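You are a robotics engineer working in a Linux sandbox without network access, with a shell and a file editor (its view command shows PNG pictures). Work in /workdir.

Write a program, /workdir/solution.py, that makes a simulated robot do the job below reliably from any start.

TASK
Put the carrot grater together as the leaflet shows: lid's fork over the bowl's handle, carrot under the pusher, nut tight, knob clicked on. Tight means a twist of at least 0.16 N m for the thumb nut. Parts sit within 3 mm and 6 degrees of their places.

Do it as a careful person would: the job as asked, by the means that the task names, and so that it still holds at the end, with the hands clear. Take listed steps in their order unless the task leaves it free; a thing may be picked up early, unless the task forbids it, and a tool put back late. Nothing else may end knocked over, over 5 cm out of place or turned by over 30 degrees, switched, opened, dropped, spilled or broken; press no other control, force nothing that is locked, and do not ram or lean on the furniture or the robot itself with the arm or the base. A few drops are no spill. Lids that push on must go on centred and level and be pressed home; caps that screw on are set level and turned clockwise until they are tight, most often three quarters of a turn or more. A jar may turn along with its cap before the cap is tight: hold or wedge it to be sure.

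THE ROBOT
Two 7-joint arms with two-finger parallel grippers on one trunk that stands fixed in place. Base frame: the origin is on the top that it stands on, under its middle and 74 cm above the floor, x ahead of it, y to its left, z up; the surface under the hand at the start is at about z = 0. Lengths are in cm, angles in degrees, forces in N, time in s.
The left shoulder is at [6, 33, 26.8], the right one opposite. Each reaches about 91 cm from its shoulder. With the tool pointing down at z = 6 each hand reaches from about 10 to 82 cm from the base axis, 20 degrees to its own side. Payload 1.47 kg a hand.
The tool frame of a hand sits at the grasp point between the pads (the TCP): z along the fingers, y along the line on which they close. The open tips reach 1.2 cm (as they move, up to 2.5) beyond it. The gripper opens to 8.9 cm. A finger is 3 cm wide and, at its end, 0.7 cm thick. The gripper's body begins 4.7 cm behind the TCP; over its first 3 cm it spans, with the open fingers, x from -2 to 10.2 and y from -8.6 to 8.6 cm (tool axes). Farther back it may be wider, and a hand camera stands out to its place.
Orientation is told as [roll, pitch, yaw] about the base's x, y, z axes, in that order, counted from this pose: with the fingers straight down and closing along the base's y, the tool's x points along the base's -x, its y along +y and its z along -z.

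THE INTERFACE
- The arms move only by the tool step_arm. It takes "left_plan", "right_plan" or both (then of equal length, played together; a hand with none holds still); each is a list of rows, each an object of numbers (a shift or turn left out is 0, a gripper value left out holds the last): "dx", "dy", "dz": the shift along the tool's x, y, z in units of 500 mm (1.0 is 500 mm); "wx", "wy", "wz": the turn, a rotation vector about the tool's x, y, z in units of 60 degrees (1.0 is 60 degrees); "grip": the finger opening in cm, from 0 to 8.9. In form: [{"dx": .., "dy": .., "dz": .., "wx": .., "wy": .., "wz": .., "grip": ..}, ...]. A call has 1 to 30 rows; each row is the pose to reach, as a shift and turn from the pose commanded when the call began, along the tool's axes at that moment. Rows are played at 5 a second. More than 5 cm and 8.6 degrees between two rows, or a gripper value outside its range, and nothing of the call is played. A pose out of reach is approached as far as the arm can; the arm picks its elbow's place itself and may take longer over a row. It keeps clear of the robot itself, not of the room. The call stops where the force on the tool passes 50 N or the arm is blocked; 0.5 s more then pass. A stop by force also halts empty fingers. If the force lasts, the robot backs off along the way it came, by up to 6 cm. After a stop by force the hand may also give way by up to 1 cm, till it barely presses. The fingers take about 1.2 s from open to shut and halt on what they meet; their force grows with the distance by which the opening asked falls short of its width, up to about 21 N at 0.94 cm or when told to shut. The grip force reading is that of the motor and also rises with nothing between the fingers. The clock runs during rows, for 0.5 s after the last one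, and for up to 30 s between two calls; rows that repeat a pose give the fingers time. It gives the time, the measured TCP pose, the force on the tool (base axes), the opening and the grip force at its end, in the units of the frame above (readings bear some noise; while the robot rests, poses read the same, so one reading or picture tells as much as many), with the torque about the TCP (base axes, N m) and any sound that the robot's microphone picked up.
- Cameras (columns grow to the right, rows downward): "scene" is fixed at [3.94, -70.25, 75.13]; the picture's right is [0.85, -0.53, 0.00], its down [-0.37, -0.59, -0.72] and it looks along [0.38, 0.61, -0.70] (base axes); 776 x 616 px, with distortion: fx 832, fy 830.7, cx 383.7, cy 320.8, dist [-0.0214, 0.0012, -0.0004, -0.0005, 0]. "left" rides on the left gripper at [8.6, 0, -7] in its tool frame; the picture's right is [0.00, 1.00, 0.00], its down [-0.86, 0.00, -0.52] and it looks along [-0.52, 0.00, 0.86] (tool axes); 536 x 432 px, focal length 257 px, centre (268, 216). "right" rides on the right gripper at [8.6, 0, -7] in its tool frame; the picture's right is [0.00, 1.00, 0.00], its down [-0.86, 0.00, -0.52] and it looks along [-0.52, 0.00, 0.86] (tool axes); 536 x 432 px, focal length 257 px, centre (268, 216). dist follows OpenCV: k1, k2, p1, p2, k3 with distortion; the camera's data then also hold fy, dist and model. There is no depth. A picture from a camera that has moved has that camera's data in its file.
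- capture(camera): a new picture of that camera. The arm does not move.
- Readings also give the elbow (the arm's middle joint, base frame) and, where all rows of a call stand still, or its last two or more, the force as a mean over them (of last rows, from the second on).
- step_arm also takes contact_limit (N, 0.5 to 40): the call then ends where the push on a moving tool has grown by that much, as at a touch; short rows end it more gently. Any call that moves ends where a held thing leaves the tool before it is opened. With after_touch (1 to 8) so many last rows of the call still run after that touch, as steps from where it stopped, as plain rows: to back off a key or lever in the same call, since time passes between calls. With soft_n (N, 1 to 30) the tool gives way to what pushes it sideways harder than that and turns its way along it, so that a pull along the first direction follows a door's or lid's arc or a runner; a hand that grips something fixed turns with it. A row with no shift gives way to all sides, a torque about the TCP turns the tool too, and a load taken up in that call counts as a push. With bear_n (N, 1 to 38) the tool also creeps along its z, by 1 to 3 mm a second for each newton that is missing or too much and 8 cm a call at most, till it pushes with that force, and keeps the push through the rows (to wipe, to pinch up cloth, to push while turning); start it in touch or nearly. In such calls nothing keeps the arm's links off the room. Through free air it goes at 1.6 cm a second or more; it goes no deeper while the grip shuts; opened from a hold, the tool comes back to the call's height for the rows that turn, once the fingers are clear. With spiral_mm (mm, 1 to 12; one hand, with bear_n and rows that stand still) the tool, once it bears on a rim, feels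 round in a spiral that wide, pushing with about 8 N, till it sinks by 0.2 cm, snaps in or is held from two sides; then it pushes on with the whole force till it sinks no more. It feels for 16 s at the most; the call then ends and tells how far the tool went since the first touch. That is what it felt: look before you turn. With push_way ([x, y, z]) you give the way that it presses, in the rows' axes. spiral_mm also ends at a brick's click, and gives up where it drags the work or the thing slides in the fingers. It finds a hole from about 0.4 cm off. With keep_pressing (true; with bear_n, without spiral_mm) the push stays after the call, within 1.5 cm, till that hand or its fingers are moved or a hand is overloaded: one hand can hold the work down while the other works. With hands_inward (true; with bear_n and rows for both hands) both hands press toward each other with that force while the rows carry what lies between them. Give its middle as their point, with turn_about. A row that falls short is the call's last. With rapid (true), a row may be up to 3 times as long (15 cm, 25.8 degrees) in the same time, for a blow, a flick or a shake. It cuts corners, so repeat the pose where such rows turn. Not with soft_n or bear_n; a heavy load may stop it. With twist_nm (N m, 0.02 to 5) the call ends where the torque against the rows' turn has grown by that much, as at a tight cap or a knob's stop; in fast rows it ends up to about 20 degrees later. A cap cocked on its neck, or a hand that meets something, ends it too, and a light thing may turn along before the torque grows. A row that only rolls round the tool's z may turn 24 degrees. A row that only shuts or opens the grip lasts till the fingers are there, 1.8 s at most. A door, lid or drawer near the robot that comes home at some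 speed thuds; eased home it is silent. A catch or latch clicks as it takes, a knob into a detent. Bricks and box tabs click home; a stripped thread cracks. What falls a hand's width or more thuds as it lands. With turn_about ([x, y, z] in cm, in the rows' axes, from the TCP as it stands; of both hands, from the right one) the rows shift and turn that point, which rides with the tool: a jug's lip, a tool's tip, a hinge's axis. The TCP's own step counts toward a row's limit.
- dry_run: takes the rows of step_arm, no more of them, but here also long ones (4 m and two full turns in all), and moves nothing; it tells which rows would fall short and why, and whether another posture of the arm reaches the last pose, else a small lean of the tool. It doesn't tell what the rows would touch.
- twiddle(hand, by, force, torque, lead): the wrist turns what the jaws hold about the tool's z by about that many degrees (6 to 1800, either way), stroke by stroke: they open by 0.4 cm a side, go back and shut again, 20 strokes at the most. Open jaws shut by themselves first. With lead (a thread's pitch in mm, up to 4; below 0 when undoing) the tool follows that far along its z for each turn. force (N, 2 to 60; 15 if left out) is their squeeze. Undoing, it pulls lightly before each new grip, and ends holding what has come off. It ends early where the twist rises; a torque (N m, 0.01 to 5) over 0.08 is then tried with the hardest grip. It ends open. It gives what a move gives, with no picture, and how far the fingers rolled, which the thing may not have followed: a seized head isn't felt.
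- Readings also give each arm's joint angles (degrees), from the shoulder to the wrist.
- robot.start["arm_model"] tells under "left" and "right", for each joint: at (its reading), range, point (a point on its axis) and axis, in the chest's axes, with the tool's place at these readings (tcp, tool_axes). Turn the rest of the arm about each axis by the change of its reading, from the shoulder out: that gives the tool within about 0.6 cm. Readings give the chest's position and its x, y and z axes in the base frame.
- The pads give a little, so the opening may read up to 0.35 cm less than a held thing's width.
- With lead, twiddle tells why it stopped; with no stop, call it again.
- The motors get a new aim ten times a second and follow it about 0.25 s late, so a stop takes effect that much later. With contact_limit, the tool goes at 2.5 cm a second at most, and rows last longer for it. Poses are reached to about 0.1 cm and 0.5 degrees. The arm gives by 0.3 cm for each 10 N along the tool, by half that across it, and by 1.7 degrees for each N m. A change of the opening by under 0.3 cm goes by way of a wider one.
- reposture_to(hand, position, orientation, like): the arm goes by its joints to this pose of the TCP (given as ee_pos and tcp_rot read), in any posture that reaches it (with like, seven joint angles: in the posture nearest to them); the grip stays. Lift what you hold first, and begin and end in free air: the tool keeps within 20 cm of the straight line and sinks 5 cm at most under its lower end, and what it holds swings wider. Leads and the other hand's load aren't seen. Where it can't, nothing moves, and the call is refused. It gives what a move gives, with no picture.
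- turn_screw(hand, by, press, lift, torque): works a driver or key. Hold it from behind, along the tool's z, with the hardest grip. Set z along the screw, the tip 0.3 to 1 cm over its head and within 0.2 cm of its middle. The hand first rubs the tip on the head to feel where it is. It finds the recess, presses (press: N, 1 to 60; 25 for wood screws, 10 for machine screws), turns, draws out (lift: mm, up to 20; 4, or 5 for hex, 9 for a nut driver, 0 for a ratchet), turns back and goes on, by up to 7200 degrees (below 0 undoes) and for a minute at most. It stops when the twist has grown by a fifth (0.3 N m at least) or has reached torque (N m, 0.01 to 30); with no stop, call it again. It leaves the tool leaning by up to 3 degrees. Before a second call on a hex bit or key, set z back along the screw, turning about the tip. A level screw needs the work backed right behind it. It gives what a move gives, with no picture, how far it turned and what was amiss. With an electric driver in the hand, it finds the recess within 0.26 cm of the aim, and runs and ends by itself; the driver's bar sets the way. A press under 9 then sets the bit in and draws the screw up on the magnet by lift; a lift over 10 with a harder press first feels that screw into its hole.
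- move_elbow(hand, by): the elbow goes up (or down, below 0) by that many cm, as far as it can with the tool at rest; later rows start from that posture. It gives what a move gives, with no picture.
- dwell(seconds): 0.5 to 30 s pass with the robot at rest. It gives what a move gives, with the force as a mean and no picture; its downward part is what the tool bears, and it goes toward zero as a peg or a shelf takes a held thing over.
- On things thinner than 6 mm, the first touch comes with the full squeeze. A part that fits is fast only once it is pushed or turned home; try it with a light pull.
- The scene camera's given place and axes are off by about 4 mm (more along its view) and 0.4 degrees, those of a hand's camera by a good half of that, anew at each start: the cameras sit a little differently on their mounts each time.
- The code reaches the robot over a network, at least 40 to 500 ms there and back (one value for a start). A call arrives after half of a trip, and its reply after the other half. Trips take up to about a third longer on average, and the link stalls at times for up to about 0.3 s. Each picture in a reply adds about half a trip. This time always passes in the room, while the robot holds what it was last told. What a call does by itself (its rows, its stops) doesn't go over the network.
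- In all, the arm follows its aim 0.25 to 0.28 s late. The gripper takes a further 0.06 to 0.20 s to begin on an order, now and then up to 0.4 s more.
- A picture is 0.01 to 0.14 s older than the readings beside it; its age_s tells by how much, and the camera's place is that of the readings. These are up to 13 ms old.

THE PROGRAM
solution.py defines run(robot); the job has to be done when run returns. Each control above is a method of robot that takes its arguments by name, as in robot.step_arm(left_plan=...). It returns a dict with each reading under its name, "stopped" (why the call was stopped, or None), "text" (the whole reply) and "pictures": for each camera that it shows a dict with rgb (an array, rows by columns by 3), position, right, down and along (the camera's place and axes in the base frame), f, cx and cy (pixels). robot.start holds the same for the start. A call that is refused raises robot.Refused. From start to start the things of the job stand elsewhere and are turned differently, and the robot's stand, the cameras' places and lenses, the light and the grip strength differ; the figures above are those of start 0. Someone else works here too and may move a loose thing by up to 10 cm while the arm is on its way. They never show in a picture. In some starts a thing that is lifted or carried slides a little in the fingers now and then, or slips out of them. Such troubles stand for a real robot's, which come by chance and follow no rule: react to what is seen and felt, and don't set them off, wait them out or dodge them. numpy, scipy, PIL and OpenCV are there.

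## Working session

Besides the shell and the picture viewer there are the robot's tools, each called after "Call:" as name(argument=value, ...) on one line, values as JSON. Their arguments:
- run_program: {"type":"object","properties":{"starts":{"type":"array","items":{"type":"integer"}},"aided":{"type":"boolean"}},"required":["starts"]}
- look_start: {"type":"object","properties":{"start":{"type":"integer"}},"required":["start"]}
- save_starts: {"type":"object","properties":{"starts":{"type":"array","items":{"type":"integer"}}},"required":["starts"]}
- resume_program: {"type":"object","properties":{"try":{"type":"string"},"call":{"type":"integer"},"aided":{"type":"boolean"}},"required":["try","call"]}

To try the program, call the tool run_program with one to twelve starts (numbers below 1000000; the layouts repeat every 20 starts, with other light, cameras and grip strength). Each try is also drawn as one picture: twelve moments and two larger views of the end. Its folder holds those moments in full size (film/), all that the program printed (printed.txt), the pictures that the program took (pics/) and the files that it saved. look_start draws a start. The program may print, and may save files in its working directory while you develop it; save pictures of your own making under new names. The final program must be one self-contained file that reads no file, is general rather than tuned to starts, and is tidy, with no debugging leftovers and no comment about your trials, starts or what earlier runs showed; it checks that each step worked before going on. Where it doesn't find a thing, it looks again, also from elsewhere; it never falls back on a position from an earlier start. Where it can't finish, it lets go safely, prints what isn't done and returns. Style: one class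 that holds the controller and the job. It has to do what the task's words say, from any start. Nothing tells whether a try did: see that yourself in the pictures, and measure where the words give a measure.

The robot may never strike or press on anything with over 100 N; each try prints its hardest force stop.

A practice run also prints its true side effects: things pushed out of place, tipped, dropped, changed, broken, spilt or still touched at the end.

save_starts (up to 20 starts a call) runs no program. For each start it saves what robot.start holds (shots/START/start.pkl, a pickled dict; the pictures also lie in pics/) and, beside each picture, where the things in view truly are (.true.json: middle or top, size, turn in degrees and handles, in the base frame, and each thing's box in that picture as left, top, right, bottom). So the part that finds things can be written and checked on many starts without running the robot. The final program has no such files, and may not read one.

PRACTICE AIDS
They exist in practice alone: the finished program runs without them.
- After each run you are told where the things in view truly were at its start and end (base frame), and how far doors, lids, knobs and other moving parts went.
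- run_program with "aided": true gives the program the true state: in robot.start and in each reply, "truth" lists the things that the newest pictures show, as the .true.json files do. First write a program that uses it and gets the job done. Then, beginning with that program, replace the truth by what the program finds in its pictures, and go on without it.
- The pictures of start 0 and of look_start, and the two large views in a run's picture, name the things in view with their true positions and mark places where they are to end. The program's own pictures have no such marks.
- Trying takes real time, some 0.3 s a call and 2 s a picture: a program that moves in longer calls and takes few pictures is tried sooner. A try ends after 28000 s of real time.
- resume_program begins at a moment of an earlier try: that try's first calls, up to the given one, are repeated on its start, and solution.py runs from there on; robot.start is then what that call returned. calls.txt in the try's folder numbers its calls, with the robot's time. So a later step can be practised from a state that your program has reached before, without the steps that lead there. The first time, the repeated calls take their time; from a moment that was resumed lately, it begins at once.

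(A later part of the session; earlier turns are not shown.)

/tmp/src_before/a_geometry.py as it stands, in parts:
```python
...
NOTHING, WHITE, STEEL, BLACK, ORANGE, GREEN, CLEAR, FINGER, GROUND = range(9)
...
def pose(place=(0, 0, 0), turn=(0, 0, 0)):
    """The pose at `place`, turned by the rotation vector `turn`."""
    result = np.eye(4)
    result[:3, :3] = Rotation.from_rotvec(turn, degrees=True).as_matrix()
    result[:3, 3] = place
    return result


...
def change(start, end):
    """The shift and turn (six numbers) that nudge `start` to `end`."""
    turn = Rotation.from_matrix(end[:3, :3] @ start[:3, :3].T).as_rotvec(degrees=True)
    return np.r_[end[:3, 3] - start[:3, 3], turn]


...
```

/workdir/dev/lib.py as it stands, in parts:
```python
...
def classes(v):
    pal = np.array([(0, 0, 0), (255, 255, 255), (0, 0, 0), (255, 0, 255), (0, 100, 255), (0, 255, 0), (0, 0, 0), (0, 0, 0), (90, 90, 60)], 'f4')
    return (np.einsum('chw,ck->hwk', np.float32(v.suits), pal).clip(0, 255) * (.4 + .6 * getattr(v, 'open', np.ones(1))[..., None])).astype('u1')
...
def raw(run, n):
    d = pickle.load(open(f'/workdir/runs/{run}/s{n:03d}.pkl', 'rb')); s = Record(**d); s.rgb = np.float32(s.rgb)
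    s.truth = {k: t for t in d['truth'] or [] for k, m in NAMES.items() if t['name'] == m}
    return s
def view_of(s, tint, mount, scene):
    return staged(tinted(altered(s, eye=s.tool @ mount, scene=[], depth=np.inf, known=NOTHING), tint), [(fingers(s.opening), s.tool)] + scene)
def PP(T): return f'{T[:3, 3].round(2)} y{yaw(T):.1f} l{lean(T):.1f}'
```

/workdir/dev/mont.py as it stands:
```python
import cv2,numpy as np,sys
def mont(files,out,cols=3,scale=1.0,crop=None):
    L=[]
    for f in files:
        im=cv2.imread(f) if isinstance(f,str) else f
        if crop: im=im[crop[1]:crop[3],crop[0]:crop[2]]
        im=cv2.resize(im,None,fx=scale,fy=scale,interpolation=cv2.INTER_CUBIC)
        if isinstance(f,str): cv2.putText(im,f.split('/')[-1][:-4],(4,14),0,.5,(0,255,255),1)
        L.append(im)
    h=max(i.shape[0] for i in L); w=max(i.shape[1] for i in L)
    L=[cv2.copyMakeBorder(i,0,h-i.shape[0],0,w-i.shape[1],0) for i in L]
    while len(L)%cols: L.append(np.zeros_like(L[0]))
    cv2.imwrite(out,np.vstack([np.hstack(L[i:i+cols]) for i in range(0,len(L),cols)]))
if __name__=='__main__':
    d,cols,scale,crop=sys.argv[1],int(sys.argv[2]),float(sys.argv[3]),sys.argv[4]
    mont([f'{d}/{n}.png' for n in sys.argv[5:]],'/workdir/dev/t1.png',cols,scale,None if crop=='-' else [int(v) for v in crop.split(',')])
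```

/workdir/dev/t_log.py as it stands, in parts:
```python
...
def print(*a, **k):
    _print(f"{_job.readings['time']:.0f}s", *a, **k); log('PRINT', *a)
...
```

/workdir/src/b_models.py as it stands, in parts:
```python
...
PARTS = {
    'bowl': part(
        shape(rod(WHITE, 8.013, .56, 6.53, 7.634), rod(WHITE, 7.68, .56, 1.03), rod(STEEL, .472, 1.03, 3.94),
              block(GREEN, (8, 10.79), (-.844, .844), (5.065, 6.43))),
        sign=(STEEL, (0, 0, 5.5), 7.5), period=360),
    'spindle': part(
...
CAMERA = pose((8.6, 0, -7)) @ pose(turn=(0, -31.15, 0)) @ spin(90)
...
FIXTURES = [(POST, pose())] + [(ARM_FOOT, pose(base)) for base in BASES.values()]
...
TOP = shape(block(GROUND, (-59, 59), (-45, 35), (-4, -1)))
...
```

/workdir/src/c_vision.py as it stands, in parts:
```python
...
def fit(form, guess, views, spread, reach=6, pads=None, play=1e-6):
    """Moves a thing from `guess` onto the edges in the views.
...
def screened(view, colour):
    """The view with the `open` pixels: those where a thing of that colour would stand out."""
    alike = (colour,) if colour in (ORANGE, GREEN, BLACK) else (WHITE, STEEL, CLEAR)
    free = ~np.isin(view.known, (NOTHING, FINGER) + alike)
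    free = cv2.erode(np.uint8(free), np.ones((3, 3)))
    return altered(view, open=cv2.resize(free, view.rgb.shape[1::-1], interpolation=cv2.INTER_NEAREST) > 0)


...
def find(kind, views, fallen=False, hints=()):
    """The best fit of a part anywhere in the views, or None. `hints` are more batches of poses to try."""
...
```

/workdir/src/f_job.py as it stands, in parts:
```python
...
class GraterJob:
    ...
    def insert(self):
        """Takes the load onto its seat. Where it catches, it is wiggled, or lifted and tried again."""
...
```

Call:
run_program(starts=[93,1042,1072,1068,1094,1024,1070,1081,1096,1067,1032,85], aided=true)

```text
start 93: the program ran to its end; ended at 487 s after 139 calls; force stops 0; side effects: none; picture: runs/044_start93/film.png
truly, at the start (base frame, cm): drive spindle middle [50.7, 4.6, 8.7], turned -140.0 degrees; grating disc middle [43.2, -41.2, 1.8], turned -29.0 degrees; grater lid middle [24.0, 5.8, 3.7], turned -12.0 degrees; carrot piece middle [30.6, -52.1, 1.3], turned -2.0 degrees; food pusher middle [58.1, 9.6, 2.2], turned -176.0 degrees; crank arm middle [23.4, -32.4, 2.3], turned -49.0 degrees; thumb nut middle [26.4, -8.1, 1.7], turned -156.0 degrees; crank knob middle [24.5, -46.9, 2.5], turned -64.0 degrees; grater bowl middle [39.2, -18.4, 4.3], turned -90.0 degrees; grater board middle [37.2, -17.0, 1.9], turned -90.0 degrees; leaflet middle [65.0, -19.6, 13.3], turned -90.0 degrees
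truly, at the end (base frame, cm): drive spindle middle [40.3, -15.7, 9.5], turned -156.0 degrees; grating disc middle [43.2, -41.2, 1.8], turned -28.0 degrees; grater lid middle [24.0, 5.8, 3.7], turned -12.0 degrees; carrot piece middle [30.6, -52.1, 1.3], turned -2.0 degrees; food pusher middle [58.1, 9.6, 2.2], turned -176.0 degrees; crank arm middle [23.4, -32.4, 2.3], turned -49.0 degrees; thumb nut middle [26.4, -8.1, 1.7], turned -156.0 degrees; crank knob middle [24.5, -46.9, 2.5], turned -64.0 degrees
168s TEST DROP spindle from [ 40.22 -15.66   8.97] y29.4 l0.3
176s Trouble: the spindle slipped out of the fingers.
478s Trouble: the spindle is nowhere to be seen.
487s Not done: put the spindle in, put the disc in, put the lid in, put the carrot in, put the pusher in, put the crank in, put the nut in, tighten the nut, put the knob in, point the crank along the handle.
touches {} real 1273

start 1042: the program ran to its end; ended at 1240 s after 358 calls; force stops 0; side effects: none; picture: runs/044_start1042/film.png
truly, at the start (base frame, cm): drive spindle middle [57.3, 16.3, 7.7], turned 97.0 degrees; grating disc middle [35.1, -36.3, 1.8], turned -56.0 degrees; grater lid middle [25.7, 13.1, 3.7], turned -63.0 degrees; carrot piece middle [16.2, -32.2, 1.9], turned 121.0 degrees; food pusher middle [48.5, 18.9, 3.2], turned -99.0 degrees; crank arm middle [25.1, -13.5, 2.3], turned -134.0 degrees; thumb nut middle [18.3, -18.4, 0.7], turned 43.0 degrees; crank knob middle [21.9, -40.8, 2.5], turned -85.0 degrees; grater bowl middle [39.2, -13.4, 4.3], turned -90.0 degrees; leaflet middle [64.2, -12.0, 13.3], turned -90.0 degrees; grater board middle [37.2, -12.0, 1.9], turned -90.0 degrees
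truly, at the end (base frame, cm): drive spindle middle [39.2, -11.9, 9.5], turned 58.0 degrees; grating disc middle [39.2, -12.0, 6.6], turned -32.0 degrees; grater lid middle [39.2, -12.6, 9.1], turned -90.0 degrees; food pusher middle [39.2, -7.3, 12.0], turned -77.0 degrees; crank arm middle [30.0, -12.2, 2.3], turned -82.0 degrees; thumb nut middle [18.3, -18.4, 0.7], turned 43.0 degrees; crank knob middle [21.9, -40.8, 2.5], turned -85.0 degrees
248s TEST DROP spindle from [56.91 15.21  9.  ] y7.2 l0.4
262s Trouble: the spindle slipped out of the fingers.
897s TEST DROP crank from [ 28.33 -12.65   9.33] y-130.9 l0.4
910s Trouble: the crank slipped out of the fingers.
925s Trouble: no grasp takes the crank to its place.
970s Trouble: no grasp takes the crank to its place.
1016s Trouble: no grasp takes the crank to its place.
1062s Trouble: no grasp takes the crank to its place.
1108s Trouble: no grasp takes the crank to its place.
1154s Trouble: no grasp takes the crank to its place.
1199s Trouble: no grasp takes the crank to its place.
1240s Not done: put the crank in, put the nut in, tighten the nut, put the knob in, point the crank along the handle.
touches {'spindle': 1, 'disc': 2, 'lid': 1} real 3597

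start 1072: the program ran to its end; ended at 646 s after 172 calls; force stops 0; side effects: none; picture: runs/044_start1072/film.png
truly, at the start (base frame, cm): drive spindle middle [23.6, 6.1, 8.7], turned -100.0 degrees; grating disc middle [31.8, -37.9, 1.3], turned 23.0 degrees; grater lid middle [28.8, 26.2, 3.7], turned -128.0 degrees; carrot piece middle [51.4, -11.3, 2.9], turned -73.0 degrees; food pusher middle [24.7, -0.4, 3.2], turned 61.0 degrees; crank arm middle [12.9, -22.8, 1.3], turned -45.0 degrees; thumb nut middle [28.3, -19.9, 1.7], turned -91.0 degrees; crank knob middle [24.1, -25.0, 2.5], turned -129.0 degrees; grater bowl middle [39.2, -3.4, 4.3], turned -90.0 degrees; leaflet middle [64.8, -3.3, 13.3], turned -91.0 degrees; grater board middle [37.2, -2.0, 1.9], turned -90.0 degrees
truly, at the end (base frame, cm): drive spindle middle [39.2, -2.0, 9.5], turned -149.0 degrees; grating disc middle [31.8, -37.9, 1.3], turned 23.0 degrees; grater lid middle [28.8, 26.2, 3.7], turned -128.0 degrees; carrot piece middle [51.4, -11.3, 2.9], turned -73.0 degrees; food pusher middle [24.7, -0.4, 3.2], turned 61.0 degrees; crank arm middle [12.9, -22.8, 1.3], turned -45.0 degrees; thumb nut middle [28.3, -19.9, 1.7], turned -91.0 degrees; crank knob middle [24.1, -25.0, 2.5], turned -129.0 degrees
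250s TEST DROP spindle from [39.12 -1.86  8.98] y-46.0 l0.3
259s Trouble: the spindle slipped out of the fingers.
387s Trouble: no grasp takes the spindle to its place.
639s Trouble: the spindle is nowhere to be seen.
646s Not done: put the spindle in, put the disc in, put the lid in, put the carrot in, put the pusher in, put the crank in, put the nut in, tighten the nut, put the knob in, point the crank along the handle.
touches {} real 1886

start 1068: the program ran to its end; ended at 1567 s after 538 calls; force stops 0; side effects: none; picture: runs/044_start1068/film.png
truly, at the start (base frame, cm): drive spindle middle [50.4, 34.5, 7.7], turned 171.0 degrees; grating disc middle [39.2, -36.7, 0.8], turned 129.0 degrees; grater lid middle [30.7, 35.7, 3.5], turned 116.0 degrees; carrot piece middle [7.7, -9.2, 1.9], turned -90.0 degrees; food pusher middle [31.4, 17.2, 3.2], turned 122.0 degrees; crank arm middle [13.0, -24.7, 1.3], turned 100.0 degrees; thumb nut middle [46.7, -14.0, 1.7], turned 6.0 degrees; leaflet middle [59.6, 7.8, 13.3], turned -89.0 degrees; grater bowl middle [34.2, 1.6, 4.3], turned -90.0 degrees; grater board middle [32.2, 3.0, 1.9], turned -90.0 degrees
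truly, at the end (base frame, cm): drive spindle middle [34.2, 3.0, 9.5], turned 84.0 degrees; grating disc middle [34.2, 3.0, 6.6], turned -3.0 degrees; grater lid middle [34.2, 2.3, 9.1], turned -90.0 degrees; food pusher middle [34.1, 7.6, 12.1], turned 94.0 degrees; crank arm middle [34.2, 0.2, 15.9], turned -90.0 degrees; thumb nut middle [34.2, 3.0, 16.7], turned -63.0 degrees; crank knob middle [34.2, -2.8, 17.2], turned 64.0 degrees
242s Trouble: the disc is not where it was.
417s TEST DROP lid from [30.13 32.88 11.39] y129.9 l5.8
433s Trouble: the lid slipped out of the fingers.
877s TEST DROP crank from [26.94 11.68 16.78] y-43.4 l0.2
890s Trouble: the crank slipped out of the fingers.
1422s TEST DROP knob from [32.92 -4.51 18.7 ] y-30.1 l0.3
1433s Trouble: the knob slipped out of the fingers.
1567s The grater is put together.
touches {'spindle': 1, 'disc': 2, 'lid': 1, 'pusher': 1, 'crank': 2, 'nut': 1, 'knob': 1} real 3314

start 1094: the program ran to its end; ended at 1336 s after 382 calls; force stops 0; side effects: none; picture: runs/044_start1094/film.png
truly, at the start (base frame, cm): drive spindle middle [55.6, 38.3, 7.7], turned 167.0 degrees; grating disc middle [42.0, -25.9, 1.5], turned 48.0 degrees; grater lid middle [28.2, 34.0, 3.7], turned 132.0 degrees; carrot piece middle [17.4, 2.7, 1.3], turned 93.0 degrees; food pusher middle [47.6, 21.4, 3.2], turned 104.0 degrees; crank arm middle [24.1, -12.7, 2.3], turned -17.0 degrees; thumb nut middle [27.9, -19.5, 1.7], turned 106.0 degrees; crank knob middle [17.6, -7.3, 1.5], turned 149.0 degrees; grater bowl middle [39.2, 6.6, 4.3], turned -90.0 degrees; leaflet middle [64.9, 8.3, 13.3], turned -90.0 degrees; grater board middle [37.2, 8.0, 1.9], turned -90.0 degrees
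truly, at the end (base frame, cm): drive spindle middle [39.2, 8.1, 9.5], turned 160.0 degrees; grating disc middle [39.2, 8.0, 6.6], turned 159.0 degrees; grater lid middle [39.3, 7.4, 9.1], turned -90.0 degrees; food pusher middle [39.3, 12.7, 12.0], turned 90.0 degrees; crank arm middle [39.3, -24.9, 0.8], turned 12.0 degrees; thumb nut middle [27.9, -19.5, 1.7], turned 106.0 degrees; crank knob middle [17.6, -7.3, 1.5], turned 149.0 degrees
599s Trouble: the crank is not where it was.
682s TEST DROP crank from [31.37 -0.93 16.4 ] y-95.3 l0.3
693s Trouble: the crank slipped out of the fingers.
749s Trouble: no grasp takes the crank to its place.
914s Trouble: the crank slipped out of the fingers.
984s Trouble: the crank slipped out of the fingers.
1144s Trouble: no grasp takes the crank to its place.
1190s Trouble: no grasp takes the crank to its place.
1297s Trouble: no grasp takes the crank to its place.
1336s Not done: put the crank in, put the nut in, tighten the nut, put the knob in, point the crank along the handle.
touches {'spindle': 1, 'disc': 1, 'lid': 1, 'carrot': 1, 'crank': 1} real 3737

start 1024: the program ran to its end; ended at 1251 s after 520 calls; force stops 0; side effects: none; picture: runs/044_start1024/film.png
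truly, at the start (base frame, cm): drive spindle middle [41.4, 28.9, 8.7], turned -134.0 degrees; grating disc middle [29.6, -28.4, 1.7], turned -28.0 degrees; grater lid middle [26.3, 28.4, 3.7], turned -166.0 degrees; carrot piece middle [13.5, 5.8, 1.9], turned 43.0 degrees; food pusher middle [42.6, 21.8, 3.2], turned 60.0 degrees; crank arm middle [22.6, 0.8, 2.3], turned 73.0 degrees; thumb nut middle [12.2, -6.4, 0.7], turned -95.0 degrees; crank knob middle [28.5, 1.0, 2.5], turned 86.0 degrees; leaflet middle [64.2, 3.0, 13.3], turned -90.0 degrees; grater bowl middle [39.2, 1.6, 4.3], turned -90.0 degrees; grater board middle [37.2, 3.0, 1.9], turned -90.0 degrees
truly, at the end (base frame, cm): drive spindle middle [39.2, 2.9, 9.5], turned 84.0 degrees; grating disc middle [39.2, 2.9, 6.6], turned 88.0 degrees; grater lid middle [39.2, 2.3, 9.1], turned -90.0 degrees; food pusher middle [39.1, 7.5, 12.1], turned -42.0 degrees; crank arm middle [39.2, 0.2, 15.9], turned -90.0 degrees; thumb nut middle [39.2, 2.9, 16.7], turned 73.0 degrees; crank knob middle [39.2, -2.9, 17.2], turned 54.0 degrees
161s TEST DROP spindle from [42.18 12.35  8.95] y76.8 l0.3
171s Trouble: the spindle slipped out of the fingers.
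470s Trouble: the carrot is not between the fingers.
514s TEST DROP carrot from [13.28  6.85 12.51] y-18.9 l0.1
528s Trouble: the carrot slipped out of the fingers.
625s Trouble: the pusher is not where it was.
665s Trouble: the pusher is not where it was.
1144s TEST DROP knob from [28.12 -4.37  9.13] y-169.7 l0.1
1156s Trouble: the knob slipped out of the fingers.
1251s The grater is put together.
touches {'spindle': 1, 'disc': 2, 'lid': 1, 'pusher': 1, 'crank': 1, 'nut': 1, 'knob': 1} real 2785

start 1070: the program ran to its end; ended at 800 s after 232 calls; force stops 0; side effects: none; picture: runs/044_start1070/film.png
truly, at the start (base frame, cm): drive spindle middle [49.7, 11.4, 8.7], turned 51.0 degrees; grating disc middle [44.9, -43.9, 1.8], turned 13.0 degrees; grater lid middle [30.4, 10.2, 3.7], turned 15.0 degrees; carrot piece middle [20.6, -51.0, 1.9], turned -22.0 degrees; food pusher middle [28.7, -4.6, 3.2], turned 27.0 degrees; crank arm middle [28.9, -40.8, 2.3], turned -50.0 degrees; thumb nut middle [26.0, -15.8, 1.7], turned 133.0 degrees; crank knob middle [15.5, -40.3, 1.5], turned 36.0 degrees; grater bowl middle [39.2, -18.4, 4.3], turned -90.0 degrees; grater board middle [37.2, -17.0, 1.9], turned -90.0 degrees; leaflet middle [64.6, -17.0, 13.3], turned -90.0 degrees
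truly, at the end (base frame, cm): drive spindle middle [49.7, 11.4, 8.7], turned 51.0 degrees; grating disc middle [44.9, -43.9, 1.8], turned 13.0 degrees; grater lid middle [30.4, 10.2, 3.7], turned 15.0 degrees; carrot piece middle [20.6, -51.0, 1.9], turned -22.0 degrees; food pusher middle [28.7, -4.6, 3.2], turned 27.0 degrees; crank arm middle [28.9, -40.8, 2.3], turned -50.0 degrees; thumb nut middle [26.0, -15.8, 1.7], turned 133.0 degrees; crank knob middle [15.5, -40.3, 1.5], turned 36.0 degrees
271s Trouble: the bowl was not found.
543s Trouble: the bowl was not found.
795s Trouble: the bowl was not found.
800s Not done: find the parts, put the spindle in, put the disc in, put the lid in, put the carrot in, put the pusher in, put the crank in, put the nut in, tighten the nut, put the knob in, point the crank along the handle.
touches {} real 1707

start 1081: the program ran to its end; ended at 1323 s after 513 calls; force stops 0; side effects: none; picture: runs/044_start1081/film.png
truly, at the start (base frame, cm): drive spindle middle [51.2, 11.0, 8.7], turned 2.0 degrees; grating disc middle [36.5, -30.0, 1.5], turned 78.0 degrees; grater lid middle [38.5, 33.3, 3.7], turned -26.0 degrees; carrot piece middle [23.0, -5.3, 2.9], turned 38.0 degrees; food pusher middle [55.4, 35.5, 2.2], turned -99.0 degrees; crank arm middle [23.3, -13.1, 2.3], turned -100.0 degrees; thumb nut middle [17.2, -22.7, 0.7], turned -166.0 degrees; crank knob middle [28.3, -6.0, 2.5], turned -113.0 degrees; leaflet middle [64.9, 1.8, 13.3], turned -90.0 degrees; grater bowl middle [39.2, 1.6, 4.3], turned -90.0 degrees; grater board middle [37.2, 3.0, 1.9], turned -90.0 degrees; leaflet middle [63.6, -6.0, 81.3], turned -90.0 degrees
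truly, at the end (base frame, cm): drive spindle middle [39.2, 3.0, 9.5], turned -96.0 degrees; grating disc middle [39.2, 3.1, 6.6], turned -4.0 degrees; grater lid middle [39.2, 2.3, 9.1], turned -90.0 degrees; food pusher middle [39.2, 7.7, 12.1], turned -120.0 degrees; crank arm middle [39.2, 0.3, 15.9], turned -90.0 degrees; thumb nut middle [39.2, 3.0, 16.7], turned 164.0 degrees; crank knob middle [39.2, -2.8, 17.2], turned -53.0 degrees
435s TEST DROP carrot from [20.42  3.4   6.49] y-164.7 l0.3
449s Trouble: the carrot slipped out of the fingers.
801s TEST DROP nut from [ 17.3  -22.57   4.96] y-120.3 l0.1
816s Trouble: the nut slipped out of the fingers.
1210s TEST DROP knob from [28.43 -6.28  6.67] y1.5 l0.4
1223s Trouble: the knob slipped out of the fingers.
1323s The grater is put together.
touches {'spindle': 1, 'disc': 2, 'lid': 1, 'carrot': 1, 'crank': 1, 'nut': 3, 'knob': 1} real 2722

start 1096: the program ran to its end; ended at 1355 s after 507 calls; force stops 0; side effects: none; picture: runs/044_start1096/film.png
truly, at the start (base frame, cm): drive spindle middle [35.7, 41.5, 1.3], turned -140.0 degrees; grating disc middle [40.8, -21.7, 1.8], turned 89.0 degrees; grater lid middle [30.1, 16.3, 3.7], turned 3.0 degrees; carrot piece middle [20.2, -31.3, 2.9], turned 116.0 degrees; food pusher middle [53.0, 24.9, 2.2], turned -80.0 degrees; crank arm middle [36.7, -39.8, 1.3], turned -108.0 degrees; thumb nut middle [26.4, -29.7, 1.7], turned -67.0 degrees; crank knob middle [24.1, -36.3, 1.5], turned -77.0 degrees; leaflet middle [59.2, -2.0, 13.3], turned -90.0 degrees; grater bowl middle [34.2, -3.4, 4.3], turned -90.0 degrees; grater board middle [32.2, -2.0, 1.9], turned -90.0 degrees
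truly, at the end (base frame, cm): drive spindle middle [34.2, -2.1, 9.5], turned -96.0 degrees; grating disc middle [34.2, -2.1, 6.6], turned 88.0 degrees; grater lid middle [34.2, -2.8, 9.1], turned -90.0 degrees; food pusher middle [34.1, 2.6, 12.1], turned -119.0 degrees; crank arm middle [34.2, -4.8, 15.9], turned -90.0 degrees; thumb nut middle [34.2, -2.1, 16.7], turned 72.0 degrees; crank knob middle [34.2, -7.9, 17.2], turned 152.0 degrees
688s TEST DROP crank from [ 37.6  -37.1   12.52] y-106.8 l0.4
702s Trouble: the crank slipped out of the fingers.
852s TEST DROP nut from [ 29.61 -16.19  14.58] y-168.9 l0.0
865s Trouble: the nut slipped out of the fingers.
1238s TEST DROP knob from [ 26.27 -33.03   7.57] y174.4 l0.5
1252s Trouble: the knob slipped out of the fingers.
1355s The grater is put together.
touches {'spindle': 1, 'disc': 1, 'lid': 1, 'crank': 1, 'nut': 1, 'knob': 1} real 2928

start 1067: the program ran to its end; ended at 1499 s after 544 calls; force stops 0; side effects: none; picture: runs/044_start1067/film.png
truly, at the start (base frame, cm): drive spindle middle [51.6, 26.8, 1.3], turned -126.0 degrees; grating disc middle [30.3, -49.1, 1.6], turned 85.0 degrees; grater lid middle [31.2, 11.8, 3.7], turned -82.0 degrees; carrot piece middle [18.2, -37.7, 1.3], turned -85.0 degrees; food pusher middle [46.3, -4.5, 3.2], turned 90.0 degrees; crank arm middle [17.2, -28.9, 1.3], turned -82.0 degrees; thumb nut middle [23.9, -23.5, 1.7], turned 24.0 degrees; crank knob middle [19.5, -45.1, 1.5], turned -49.0 degrees; grater bowl middle [39.2, -18.4, 4.3], turned -90.0 degrees; grater board middle [37.2, -17.0, 1.9], turned -90.0 degrees; leaflet middle [64.6, -18.2, 13.3], turned -89.0 degrees
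truly, at the end (base frame, cm): drive spindle middle [39.2, -17.1, 9.5], turned -97.0 degrees; grating disc middle [39.2, -17.1, 6.6], turned 177.0 degrees; grater lid middle [39.2, -17.7, 9.1], turned -90.0 degrees; food pusher middle [39.2, -12.4, 12.1], turned 128.0 degrees; crank arm middle [39.1, -19.8, 15.9], turned -91.0 degrees; thumb nut middle [39.2, -17.1, 16.7], turned -113.0 degrees; crank knob middle [39.1, -22.9, 17.2], turned -103.0 degrees
truly, parts that move: door lever turns from 0 (shut) to 40 (open) degrees: -0 at the start, -0 to -0 on the way, -0 at the end
359s TEST DROP lid from [33.11  6.66  9.67] y-84.2 l0.5
372s Trouble: the lid slipped out of the fingers.
435s Trouble: the lid is not where it was.
811s TEST DROP crank from [ 18.72 -25.18   6.96] y-82.5 l0.3
825s Trouble: the crank slipped out of the fingers.
1057s TEST DROP nut from [ 28.61 -21.67  14.25] y-151.7 l0.4
1069s Trouble: the nut slipped out of the fingers.
1499s The grater is put together.
touches {'spindle': 1, 'disc': 1, 'lid': 2, 'carrot': 1, 'pusher': 1, 'crank': 2, 'nut': 1, 'knob': 2} real 3213

start 1032: the program ran to its end; ended at 1180 s after 261 calls; force stops 0; side effects: none; picture: runs/044_start1032/film.png
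truly, at the start (base frame, cm): drive spindle middle [23.6, 6.1, 8.7], turned -100.0 degrees; grating disc middle [31.8, -37.9, 1.3], turned 23.0 degrees; grater lid middle [28.8, 26.2, 3.7], turned -128.0 degrees; carrot piece middle [51.4, -11.3, 2.9], turned -73.0 degrees; food pusher middle [24.7, -0.4, 3.2], turned 61.0 degrees; crank arm middle [12.9, -22.8, 1.3], turned -45.0 degrees; thumb nut middle [28.3, -19.9, 1.7], turned -91.0 degrees; crank knob middle [24.1, -25.0, 2.5], turned -129.0 degrees; grater bowl middle [39.2, -3.4, 4.3], turned -90.0 degrees; grater board middle [37.2, -2.0, 1.9], turned -90.0 degrees; leaflet middle [64.8, -3.3, 13.3], turned -91.0 degrees
truly, at the end (base frame, cm): drive spindle middle [35.2, -0.5, 9.5], turned -130.0 degrees; grating disc middle [31.8, -37.9, 1.3], turned 23.0 degrees; grater lid middle [28.8, 26.2, 3.7], turned -128.0 degrees; carrot piece middle [51.4, -11.3, 2.9], turned -73.0 degrees; food pusher middle [24.7, -0.4, 3.2], turned 61.0 degrees; crank arm middle [12.9, -22.8, 1.3], turned -45.0 degrees; thumb nut middle [28.3, -19.9, 1.7], turned -91.0 degrees; crank knob middle [24.1, -25.0, 2.5], turned -129.0 degrees
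162s TEST DROP spindle from [35.21 -0.46  9.16] y53.2 l0.1
171s Trouble: the spindle slipped out of the fingers.
327s Trouble: no grasp takes the spindle to its place.
453s Trouble: no grasp takes the spindle to its place.
638s Trouble: no grasp takes the spindle to its place.
756s Trouble: no grasp takes the spindle to its place.
883s Trouble: no grasp takes the spindle to its place.
1014s Trouble: no grasp takes the spindle to its place.
1143s Trouble: no grasp takes the spindle to its place.
1180s Not done: put the spindle in, put the disc in, put the lid in, put the carrot in, put the pusher in, put the crank in, put the nut in, tighten the nut, put the knob in, point the crank along the handle.
touches {} real 2870

start 85: the program ran to its end; ended at 1390 s after 554 calls; force stops 0; side effects: none; picture: runs/044_start85/film.png
truly, at the start (base frame, cm): drive spindle middle [44.3, 13.6, 8.7], turned 88.0 degrees; grating disc middle [49.6, -47.9, 1.8], turned 85.0 degrees; grater lid middle [26.6, 3.6, 3.7], turned -19.0 degrees; carrot piece middle [28.6, -52.3, 1.9], turned 65.0 degrees; food pusher middle [46.9, -3.8, 3.2], turned -153.0 degrees; crank arm middle [14.4, -25.1, 1.3], turned -46.0 degrees; thumb nut middle [27.4, -20.6, 1.7], turned -11.0 degrees; crank knob middle [18.3, -41.6, 1.5], turned 110.0 degrees; grater bowl middle [39.2, -18.4, 4.3], turned -90.0 degrees; leaflet middle [64.2, -17.0, 13.3], turned -90.0 degrees; grater board middle [37.2, -17.0, 1.9], turned -90.0 degrees
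truly, at the end (base frame, cm): drive spindle middle [39.2, -17.0, 9.5], turned 85.0 degrees; grating disc middle [39.3, -17.0, 6.6], turned 173.0 degrees; grater lid middle [39.3, -17.7, 9.1], turned -89.0 degrees; food pusher middle [39.2, -12.4, 12.1], turned -121.0 degrees; crank arm middle [39.3, -19.7, 15.9], turned -90.0 degrees; thumb nut middle [39.2, -17.0, 16.7], turned 158.0 degrees; crank knob middle [39.3, -22.8, 17.2], turned 67.0 degrees
164s TEST DROP spindle from [44.86  2.08  9.19] y66.8 l0.2
176s Trouble: the spindle slipped out of the fingers.
578s TEST DROP crank from [ 22.43 -19.6   12.89] y-94.7 l0.1
590s Trouble: the crank slipped out of the fingers.
716s TEST DROP nut from [ 31.39 -20.72  18.67] y-165.0 l0.0
726s Trouble: the nut slipped out of the fingers.
1091s Trouble: the knob slipped out of the fingers.
1204s Trouble: the knob slipped out of the fingers.
1390s The grater is put together.
touches {'spindle': 1, 'disc': 1, 'lid': 3, 'pusher': 1, 'crank': 1, 'nut': 1, 'knob': 2} real 2964
```

```bash
cd /workdir && export OMP_NUM_THREADS=1 OPENBLAS_NUM_THREADS=1 && head -c 1800 runs/044_start1070/log.txt; cat > /tmp/t.py <<'EOF'
import sys; sys.path.insert(0,'/workdir/dev')
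from lib import *
run='044_start1070'
S=[raw(run,n) for n in (1,2,3)]
t=raw(run,6).tint; print(t)
V=[view_of(s,t['right'],CAMERA,[(TOP, pose((40, 0, 2), (0, 0, -90)))]) for s in S]
cv2.imwrite('/tmp/a.png',np.vstack([np.hstack([v.rgb[...,::-1].astype('u1') for v in V]),np.hstack([classes(v) for v in V])]))
EOF
python3 /tmp/t.py
```

```text
   0.0 > survey 
  23.3  #1 right [38.51 -6.29 26.59] h20 t-31
  26.5  #2 right [23.21 -7.07 26.2 ] h30 t-10
  31.0  #3 right [ 41.33 -34.88  26.56] h-0 t-31
  35.0  #4 right [ 29.9  -45.59  24.55] h-20 t0
  35.0  locate bowl <4> = False 
  35.0  > search bowl
  46.5   #5 right [38.5  -6.3  26.69] h20 t-31
  46.5   locate bowl <1> False = False 
  52.1   #6 right [23.3  -6.94 26.11] h30 t-10
  52.1   locate bowl <1> False = True 
  58.3   #7 right [ 40.71 -18.3   23.74] h-43 t-15
  63.0   #8 right [ 41.23 -14.95  23.65] h27 t-15
  67.8   #9 right [ 38.29 -13.3   23.58] h97 t-15
  67.8   locate bowl <4> False = False 
  82.7   #10 right [ 41.24 -34.97  26.6 ] h0 t-31
  82.7   locate bowl <1> False = False 
  87.7   #11 right [ 29.87 -45.57  24.72] h-20 t0
  87.7   locate bowl <1> False = False 
  94.5   #12 right [40.28 -8.12 26.52] h60 t-31
  94.5   locate bowl <1> False = True 
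 103.8   #13 right [ 41.24 -18.55  23.67] h-43 t-15
 108.5   #14 right [ 41.81 -15.11  23.68] h26 t-15
 113.3   #15 right [ 38.72 -13.57  23.58] h96 t-15
 113.3   locate bowl <4> False = False 
 125.8   #16 right [20.1  -4.4  26.08] h70 t-10
 125.8   locate bowl <1> False = True 
 134.2   #17 right [ 40.91 -18.77  23.72] h-44 t-15
 138.9   #18 right [ 41.44 -15.45  23.68] h26 t-15
 143.7   #19 right [ 38.45 -13.87  23.69] h96 t-15
 143.7   locate bowl <4> False = False 
 158.3   #20 right [ 42.17 -37.37  26.39] h40 t-31
 158.3   locate bowl <1> False = True 
 165.6   #21 right [ 41.21 -18.92  23.72] h-44 t-15
 170.3   #22 right [ 41.76 -15.54  23.66] h26 t-15
 175.1   #23 right [ 38.74 -13.94  23.66] h96 t-15
 175.1   locate bowl <4> False = False 
 190.5   #24 right [ 29.95 -38.31  24.62] h20 t-0
 190.5   locate bowl <1> False = False 
 198.5   #25 right [38.56 -3.77 26.46] h-20 t-31
 198.5   l{'right': array([-0.042, -0.076,  5.047], dtype=float32)}
```

View /tmp/a.png

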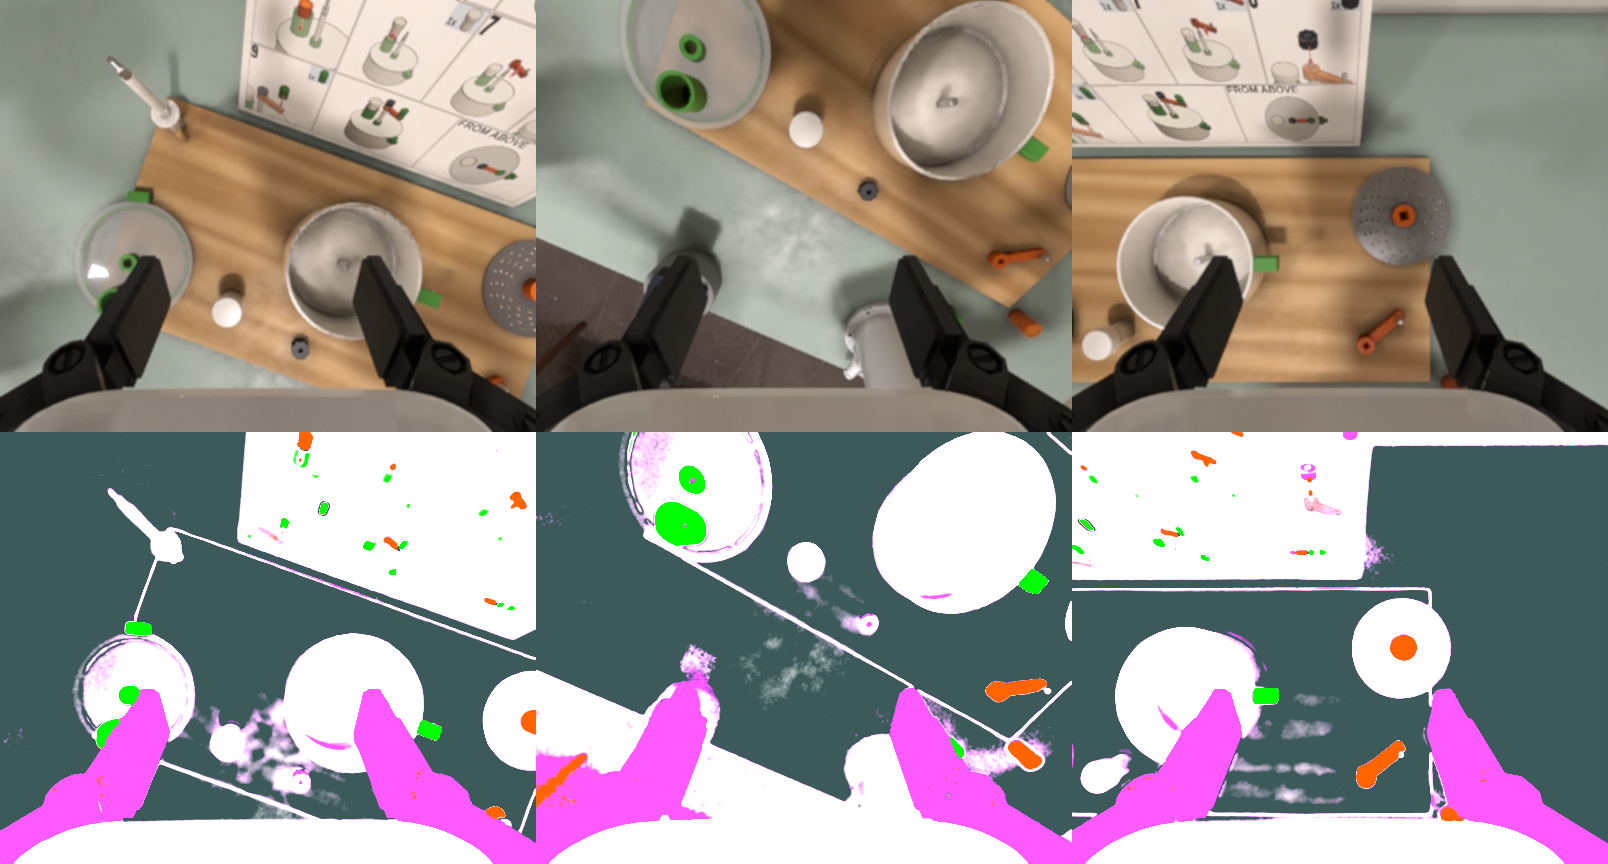

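```bash
cd /workdir && export OMP_NUM_THREADS=1 OPENBLAS_NUM_THREADS=1 && cat > /tmp/t.py <<'EOF'
import sys; sys.path.insert(0,'/workdir/dev')
from lib import *
run='044_start1070'; k=PARTS['bowl']
t=raw(run,6).tint['right']; G=[(TOP, pose((40, 0, 2), (0, 0, -90)))]+FIXTURES
for ns in ((1,2,3,4),(1,),(2,),(3,),(6,7,8,9)):
    S=[raw(run,n) for n in ns]; V=[view_of(s,t,CAMERA,G) for s in S]
    r=find(k,V); print(ns,S[0].focal,S[0].centre,r and (PP(r.pose),round(r.support,2),round(r.score,2)))
S=[raw(run,n) for n in (1,2,3,4,7,8,9)]; V=[screened(view_of(s,t,CAMERA,G),STEEL) for s in S]
r=fit(k.form,pose((39.2,-17,1),(0,0,-90)),V,(1, 1, .02, .001, .001, 5), 14, play=.3); print(PP(r.pose),r.support,change(pose(),r.remount))
EOF
python3 /tmp/t.py; grep -h "calibrate" runs/03[678]*/log.txt runs/044*/log.txt | sed -E 's/.*= None \[([^]]*)\].*/\1/' | python3 -c "
import sys,numpy as np
a=np.array([l.split() for l in sys.stdin],float); print(len(a),a.mean(0).round(2),a.std(0).round(2),abs(a).max(0))"
```

```text
(1, 2, 3, 4) 257.3 [267.5 215.5] ('[ 39.08 -16.71   0.78] y-90.4 l0.0', np.float64(0.28), np.float64(0.64))
(1,) 257.3 [267.5 215.5] ('[ 60.33 -27.98   0.99] y-1.5 l0.0', np.float64(0.2), np.float64(0.4))
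(2,) 257.3 [267.5 215.5] ('[ 38.62 -16.32   0.94] y-88.7 l0.0', np.float64(0.42), np.float64(0.71))
(3,) 257.3 [267.5 215.5] ('[ 41.63 -15.06   1.  ] y-156.9 l0.0', np.float64(0.08), np.float64(0.3))
(6, 7, 8, 9) 257.3 [267.5 215.5] ('[ 39.2  -16.84   0.83] y-90.9 l0.0', np.float64(0.29), np.float64(0.62))
[ 39.21 -16.97   0.96] y-90.0 l0.0 0.6719831659032054 [ 0.225  0.082 -0.625 -0.141  0.115  0.074]
92 [-0.01 -0.04 -0.02 -0.03 -0.06  0.01] [0.17 0.16 0.26 0.19 0.17 0.15] [0.45 0.5  0.85 0.44 0.44 0.35]
```

```bash
cd /workdir && for r in 93 1072 1032; do echo == $r; sed -n '/TEST DROP/,$p' runs/044_start$r/log.txt | grep -B7 "locate.*= True" | grep "#\|sc0\.[789]\|sc1\|= True" | sed -E 's/ +/ /g' | cut -c1-120 | head -14;  sed -n '/TEST DROP/,$p' runs/044_start$r/log.txt | grep "#" | head -3 | sed -E 's/ +/ /g' | cut -c1-120; done; for r in 1042 1094; do echo == $r; W=160 dev/lg 044_start$r "TEST DROP crank" "withdraw" 400 | grep -v "> install\|> pick\|> search\|search =\|locate" | awk '!(/settle/ && !/sc(0\.9|1\.)/)' | head -$([ $r = 1042 ] && echo 10 || echo 60); done
```

```text
== 93
 400.3 #42 right [ 25.18 -51.19 24.66] h-60 t-0 TRUE [40.3, -15.7, 9.5] y-156.0 t0
 400.3 settle rec [ 39.63 -17.34 3.7 ] y74.4 l57.2 <1> = fit([ 39.48 -19.07 3.74] y77.4 l54.2 s0.45 e195 sc0.71) 
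 400.3 locate spindle <1> True = True 
 192.2 #20 right [ 41.45 -19.02 23.66] h-44 t-15 TRUE [40.3, -15.7, 9.5] y-156.0 t0
 196.3 #21 right [ 41.98 -15.56 23.69] h26 t-15 TRUE [40.3, -15.7, 9.5] y-156.0 t0
 200.5 #22 right [ 38.96 -13.97 23.64] h96 t-15 TRUE [40.3, -15.7, 9.5] y-156.0 t0
== 1072
 386.9 #36 right [20.07 -4.19 26.03] h70 t-10 TRUE [39.2, -2.0, 9.5] y-149.0 t0
 386.9 settle rec [ 4.11 -23.83 10.32] h59 t58 <1> = fit([ 3.97 -23.99 10.13] y-122.6 l123.3 s0.48 e85 sc0.76) 
 386.9 settle rec [ 2.36 -26.54 8.06] h59 t58 <1> = fit([ 2.28 -26.69 8.09] y-125.9 l125.5 s0.49 e68 sc0.80) 
 386.9 locate spindle <1> True = True 
 386.9 settle rec [ 4.11 -23.83 10.32] h59 t58 <1> = fit([ 3.97 -23.99 10.13] y-122.6 l123.3 s0.48 e85 sc0.76) 
 386.9 settle rec [ 2.36 -26.54 8.06] h59 t58 <1> = fit([ 2.28 -26.69 8.09] y-125.9 l125.5 s0.49 e68 sc0.80) 
 386.9 locate spindle <1> True = True 
 265.2 #24 left [38.09 -4.92 23.61] h-117 t-15 TRUE [39.2, -2.0, 9.5] y-149.0 t0
 269.4 #25 left [41.53 -4.42 23.64] h-47 t-15 TRUE [39.2, -2.0, 9.5] y-149.0 t0
 273.5 #26 left [42.21 -1.12 23.69] h23 t-15 TRUE [39.2, -2.0, 9.5] y-149.0 t0
== 1032
 327.4 #32 right [20.1 -4.23 26.07] h70 t-10 TRUE [35.2, -0.5, 9.5] y-130.0 t0
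 327.4 settle rec [ 5.3 -22.64 12.28] h58 t50 <1> = fit([ 4.81 -23.14 11.73] y-124.1 l129.8 s0.44 e88 sc0.76) 
 327.4 settle rec [ 3.68 -24.91 9.89] h54 t52 <1> = fit([ 3.39 -25.16 9.87] y-121.4 l131.3 s0.53 e86 sc0.83) 
 327.4 locate spindle <1> True = True 
 327.4 settle rec [ 5.3 -22.64 12.28] h58 t50 <1> = fit([ 4.81 -23.14 11.73] y-124.1 l129.8 s0.44 e88 sc0.76) 
 327.4 settle rec [ 3.68 -24.91 9.89] h54 t52 <1> = fit([ 3.39 -25.16 9.87] y-121.4 l131.3 s0.53 e86 sc0.83) 
 327.4 locate spindle <1> True = True 
 452.6 #42 right [20.01 -4.24 26.1 ] h70 t-10 TRUE [35.2, -0.5, 9.5] y-130.0 t0
 452.6 settle rec [ 3.62 -24.88 9.86] h60 t55 <1> = fit([ 3.38 -25.24 9.58] y-125.9 l125.4 s0.47 e71 sc0.76) 
 452.6 locate spindle <1> True = True 
 452.6 settle rec [ 3.62 -24.88 9.86] h60 t55 <1> = fit([ 3.38 -25.24 9.58] y-125.9 l125.4 s0.47 e71 sc0.76) 
 452.6 locate spindle <1> True = True 
 530.8 #47 left [44.41 35.05 26.55] h0 t-31 TRUE [35.2, -0.5, 9.5] y-130.0 t0
 539.7 #48 left [47.22 10.42 26.53] h-40 t-31 TRUE [35.2, -0.5, 9.5] y-130.0 t0
 177.5 #20 left [37.93 -4.7 23.69] h-117 t-15 TRUE [35.2, -0.5, 9.5] y-130.0 t0
 181.6 #21 left [41.23 -4.16 23.68] h-47 t-15 TRUE [35.2, -0.5, 9.5] y-130.0 t0
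 185.7 #22 left [41.97 -0.83 23.67] h24 t-15 TRUE [35.2, -0.5, 9.5] y-130.0 t0
== 1042
 897.4 PRINT TEST DROP crank from [ 28.33 -12.65 9.33] y-130.9 l0.4
 901.9 set_grip right 0 = None 0.0 F 21.5
 909.7 PRINT Trouble: the crank slipped out of the fingers.
 916.2 #70 right [ 41.55 -13.62 23.68] h-37 t-15 TRUE [30.0, -12.2, 2.3] y-82.0 t0
 920.6 #71 right [ 41.76 -10.27 23.61] h32 t-15 TRUE [30.0, -12.2, 2.3] y-82.0 t0
 925.0 #72 right [38.6 -8.99 23.7 ] h103 t-15 TRUE [30.0, -12.2, 2.3] y-82.0 t0
 925.0 PRINT Trouble: no grasp takes the crank to its place.
 961.6 #73 right [ 32.48 -10.79 23.71] h-25 t-15 TRUE [30.0, -12.2, 2.3] y-82.0 t0
 966.0 #74 right [31.69 -7.38 23.69] h45 t-15 TRUE [30.0, -12.2, 2.3] y-82.0 t0
 970.4 #75 right [28.44 -6.78 23.6 ] h115 t-15 TRUE [30.0, -12.2, 2.3] y-82.0 t0
== 1094
 682.1 PRINT TEST DROP crank from [31.37 -0.93 16.4 ] y-95.3 l0.3
 686.4 set_grip right 0 = None 0.0 F 21.2
 693.3 PRINT Trouble: the crank slipped out of the fingers.
 700.0 #62 right [42.22 7.12 23.59] h-19 t-15 TRUE [23.8, -0.4, 2.0] y-47.0 t90
 704.3 #63 right [41.24 10.42 23.63] h51 t-15 TRUE [23.8, -0.4, 2.0] y-47.0 t90
 708.6 #64 right [37.86 10.72 23.6 ] h121 t-15 TRUE [23.8, -0.4, 2.0] y-47.0 t90
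 708.6 settle <3> = fit([22.88 2.48 2.21] y-52.4 l90.0 s0.59 e313 sc0.97) 
 708.6 settle <3> = fit([22.89 2.48 2.24] y-53.4 l90.0 s0.60 e309 sc0.97) 
 749.0 PRINT Trouble: no grasp takes the crank to its place.
 779.1 #65 left [20.96 0.26 23.63] h-131 t-15 TRUE [23.8, -0.4, 2.0] y-47.0 t90
 783.4 #66 left [24.35 -0.09 23.65] h-61 t-15 TRUE [23.8, -0.4, 2.0] y-47.0 t90
 789.4 #67 left [25.84 2.91 23.65] h9 t-15 TRUE [23.8, -0.4, 2.0] y-47.0 t90
 789.4 settle <3> = fit([22.89 2.54 2.13] y-50.7 l90.0 s0.68 e403 sc1.08) 
 789.4 settle <3> = fit([22.89 2.54 2.13] y-50.7 l90.0 s0.69 e403 sc1.08) 
 789.4 plan crank = plan(left [24.81 -3.64 3.84] h-137 t0 -> [ 43.26 -17.84 4.93] h-17 t-55 spare 2.0 cost 2.2 DETOUR) 
 830.2 #68 left [24.89 -3.68 8.66] h-137 t0 TRUE [23.8, -0.4, 2.0] y-47.0 t90
 830.2 settle <1> = fit([22.87 2.58 2.16] y-50.9 l90.0 s0.73 e236 sc1.09) 
 830.2 plan crank = plan(left [24.77 -3.6 3.87] h-137 t-0 -> [ 43.27 -17.85 4.93] h-17 t-55 spare 2.0 cost 1.5 DETOUR) 
 845.2 #69 left [24.67 -3.61 3.91] h-137 t0 TRUE [23.8, -0.4, 2.0] y-47.0 t90
 847.5 set_grip left 0 = None 0.68 F 27.7
 850.1 #70 left [24.73 -3.55 8.92] h-137 t-0 TRUE [23.8, -0.3, 7.0] y-47.0 t90
 850.1 held fit([-2.84 5.85 1.69] y-94.0 l90.0 s0.67 e197) moved [ 0. 0.02 0. -0. -0.08 0. ]
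 850.1 > set_down 
 865.7 travel left [ 43.28 -17.78 8.93] h-18 t-55 = None J [ 77 47 -3 100 87 -42 -42] elbow z 43.11
 870.6 play left <31> = False c2.5 at [ 43.36 -17.77 4.91] h-18 t-55 off [-0.09 0.01 -1.1 ] F [0.8, -1.5, 0.0] g 0.68 touch H [ 2.1 -31.38 -13.05]
 886.9 plan crank = plan(right [ 42.01 -23.45 3.74] h-97 t-0 -> [39.23 8.15 17.34] h105 t0 spare 2.2 cost 1.2) 
 893.9 #71 right [ 42.03 -23.55 8.77] h-96 t-0 TRUE [42.4, -20.6, 2.3] y69.0 t0
 893.9 settle <1> = fit([ 41.38 -23.26 0.99] y69.2 l0.0 s0.79 e239 sc1.10) 
 893.9 plan crank = plan(right [ 41.38 -23.26 3.73] h-126 t-0 -> [39.23 8.15 17.34] h75 t-0 spare 2.2 cost 1.4) 
 905.6 #72 right [ 41.37 -23.15 3.76] h-125 t-0 TRUE [42.4, -20.6, 2.3] y69.0 t0
 907.4 set_grip right 0 = None 2.32 F 28.0
 913.5 PRINT Trouble: the crank slipped out of the fingers.
 920.2 #73 right [ 42.88 -25.67 23.68] h-54 t-15 TRUE [42.1, -21.0, 2.3] y70.0 t0
 924.5 #74 right [ 44.01 -22.56 23.71] h15 t-15 TRUE [42.1, -21.0, 2.3] y70.0 t0
 928.8 #75 right [ 41.37 -20.34 23.56] h85 t-15 TRUE [42.1, -21.0, 2.3] y70.0 t0
 928.8 settle <3> = fit([ 41.16 -23.61 1.05] y70.5 l0.0 s0.61 e439 sc0.98) 
 928.8 plan crank = plan(right [ 41.07 -23.12 4.2 ] h100 t30 -> [39.47 7.72 17.76] h-60 t30 spare 2.2 cost 1.0) 
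 965.0 #76 right [ 41.08 -23.08 9.23] h101 t30 TRUE [42.1, -21.0, 2.3] y70.0 t0
 965.0 settle <1> = fit([ 41.16 -23.57 0.93] y70.5 l0.0 s0.70 e301 sc0.92) 
 965.0 plan crank = plan(right [ 41.18 -23.31 3.97] h86 t15 -> [39.3 7.89 17.64] h-75 t15 spare 2.2 cost 1.4) 
 975.4 #77 right [ 41.18 -23.39 3.99] h86 t15 TRUE [42.1, -21.0, 2.3] y70.0 t0
 977.8 set_grip right 0 = None 2.32 F 28.0
 984.1 PRINT Trouble: the crank slipped out of the fingers.
 994.3 #78 right [ 42.8 -25.79 23.64] h-55 t-15 TRUE [39.3, -24.9, 0.8] y12.0 t170
 998.5 #79 right [ 43.96 -22.74 23.63] h15 t-15 TRUE [39.3, -24.9, 0.8] y12.0 t170
1002.8 #80 right [ 41.36 -20.53 23.53] h85 t-15 TRUE [39.3, -24.9, 0.8] y12.0 t170
1037.4 #81 right [38.55 -6.2 26.6 ] h20 t-31 TRUE [39.3, -24.9, 0.8] y12.0 t170
1042.3 #82 right [23.22 -6.99 26.11] h30 t-10 TRUE [39.3, -24.9, 0.8] y12.0 t170
1062.3 #83 right [ 38.21 -28.72 23.75] h-57 t-15 TRUE [39.3, -24.9, 0.8] y12.0 t170
1066.6 #84 right [ 39.47 -25.57 23.63] h13 t-15 TRUE [39.3, -24.9, 0.8] y12.0 t170
1070.8 #85 right [ 37.02 -23.25 23.66] h82 t-15 TRUE [39.3, -24.9, 0.8] y12.0 t170
1106.1 #86 right [ 41.45 -34.95 26.6 ] h-0 t-31 TRUE [39.3, -24.9, 0.8] y12.0 t170
1120.3 #87 right [ 29.91 -45.58 24.7 ] h-20 t-0 TRUE [39.3, -24.9, 0.8] y12.0 t170
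1120.3 settle <1> = fit([ 36.44 -25.52 1.63] y147.4 l171.7 s0.78 e161 sc1.09) 
1135.8 #88 right [ 38.07 -28.02 23.68] h-56 t-15 TRUE [39.3, -24.9, 0.8] y12.0 t170
1140.1 #89 right [ 39.38 -24.86 23.66] h14 t-15 TRUE [39.3, -24.9, 0.8] y12.0 t170
1144.4 #90 right [ 36.72 -22.58 23.66] h84 t-15 TRUE [39.3, -24.9, 0.8] y12.0 t170
1144.4 PRINT Trouble: no grasp takes the crank to its place.
1181.2 #91 right [ 38.07 -27.89 23.66] h-56 t-15 TRUE [39.3, -24.9, 0.8] y12.0 t170
1185.4 #92 right [ 39.26 -24.74 23.69] h14 t-15 TRUE [39.3, -24.9, 0.8] y12.0 t170
```

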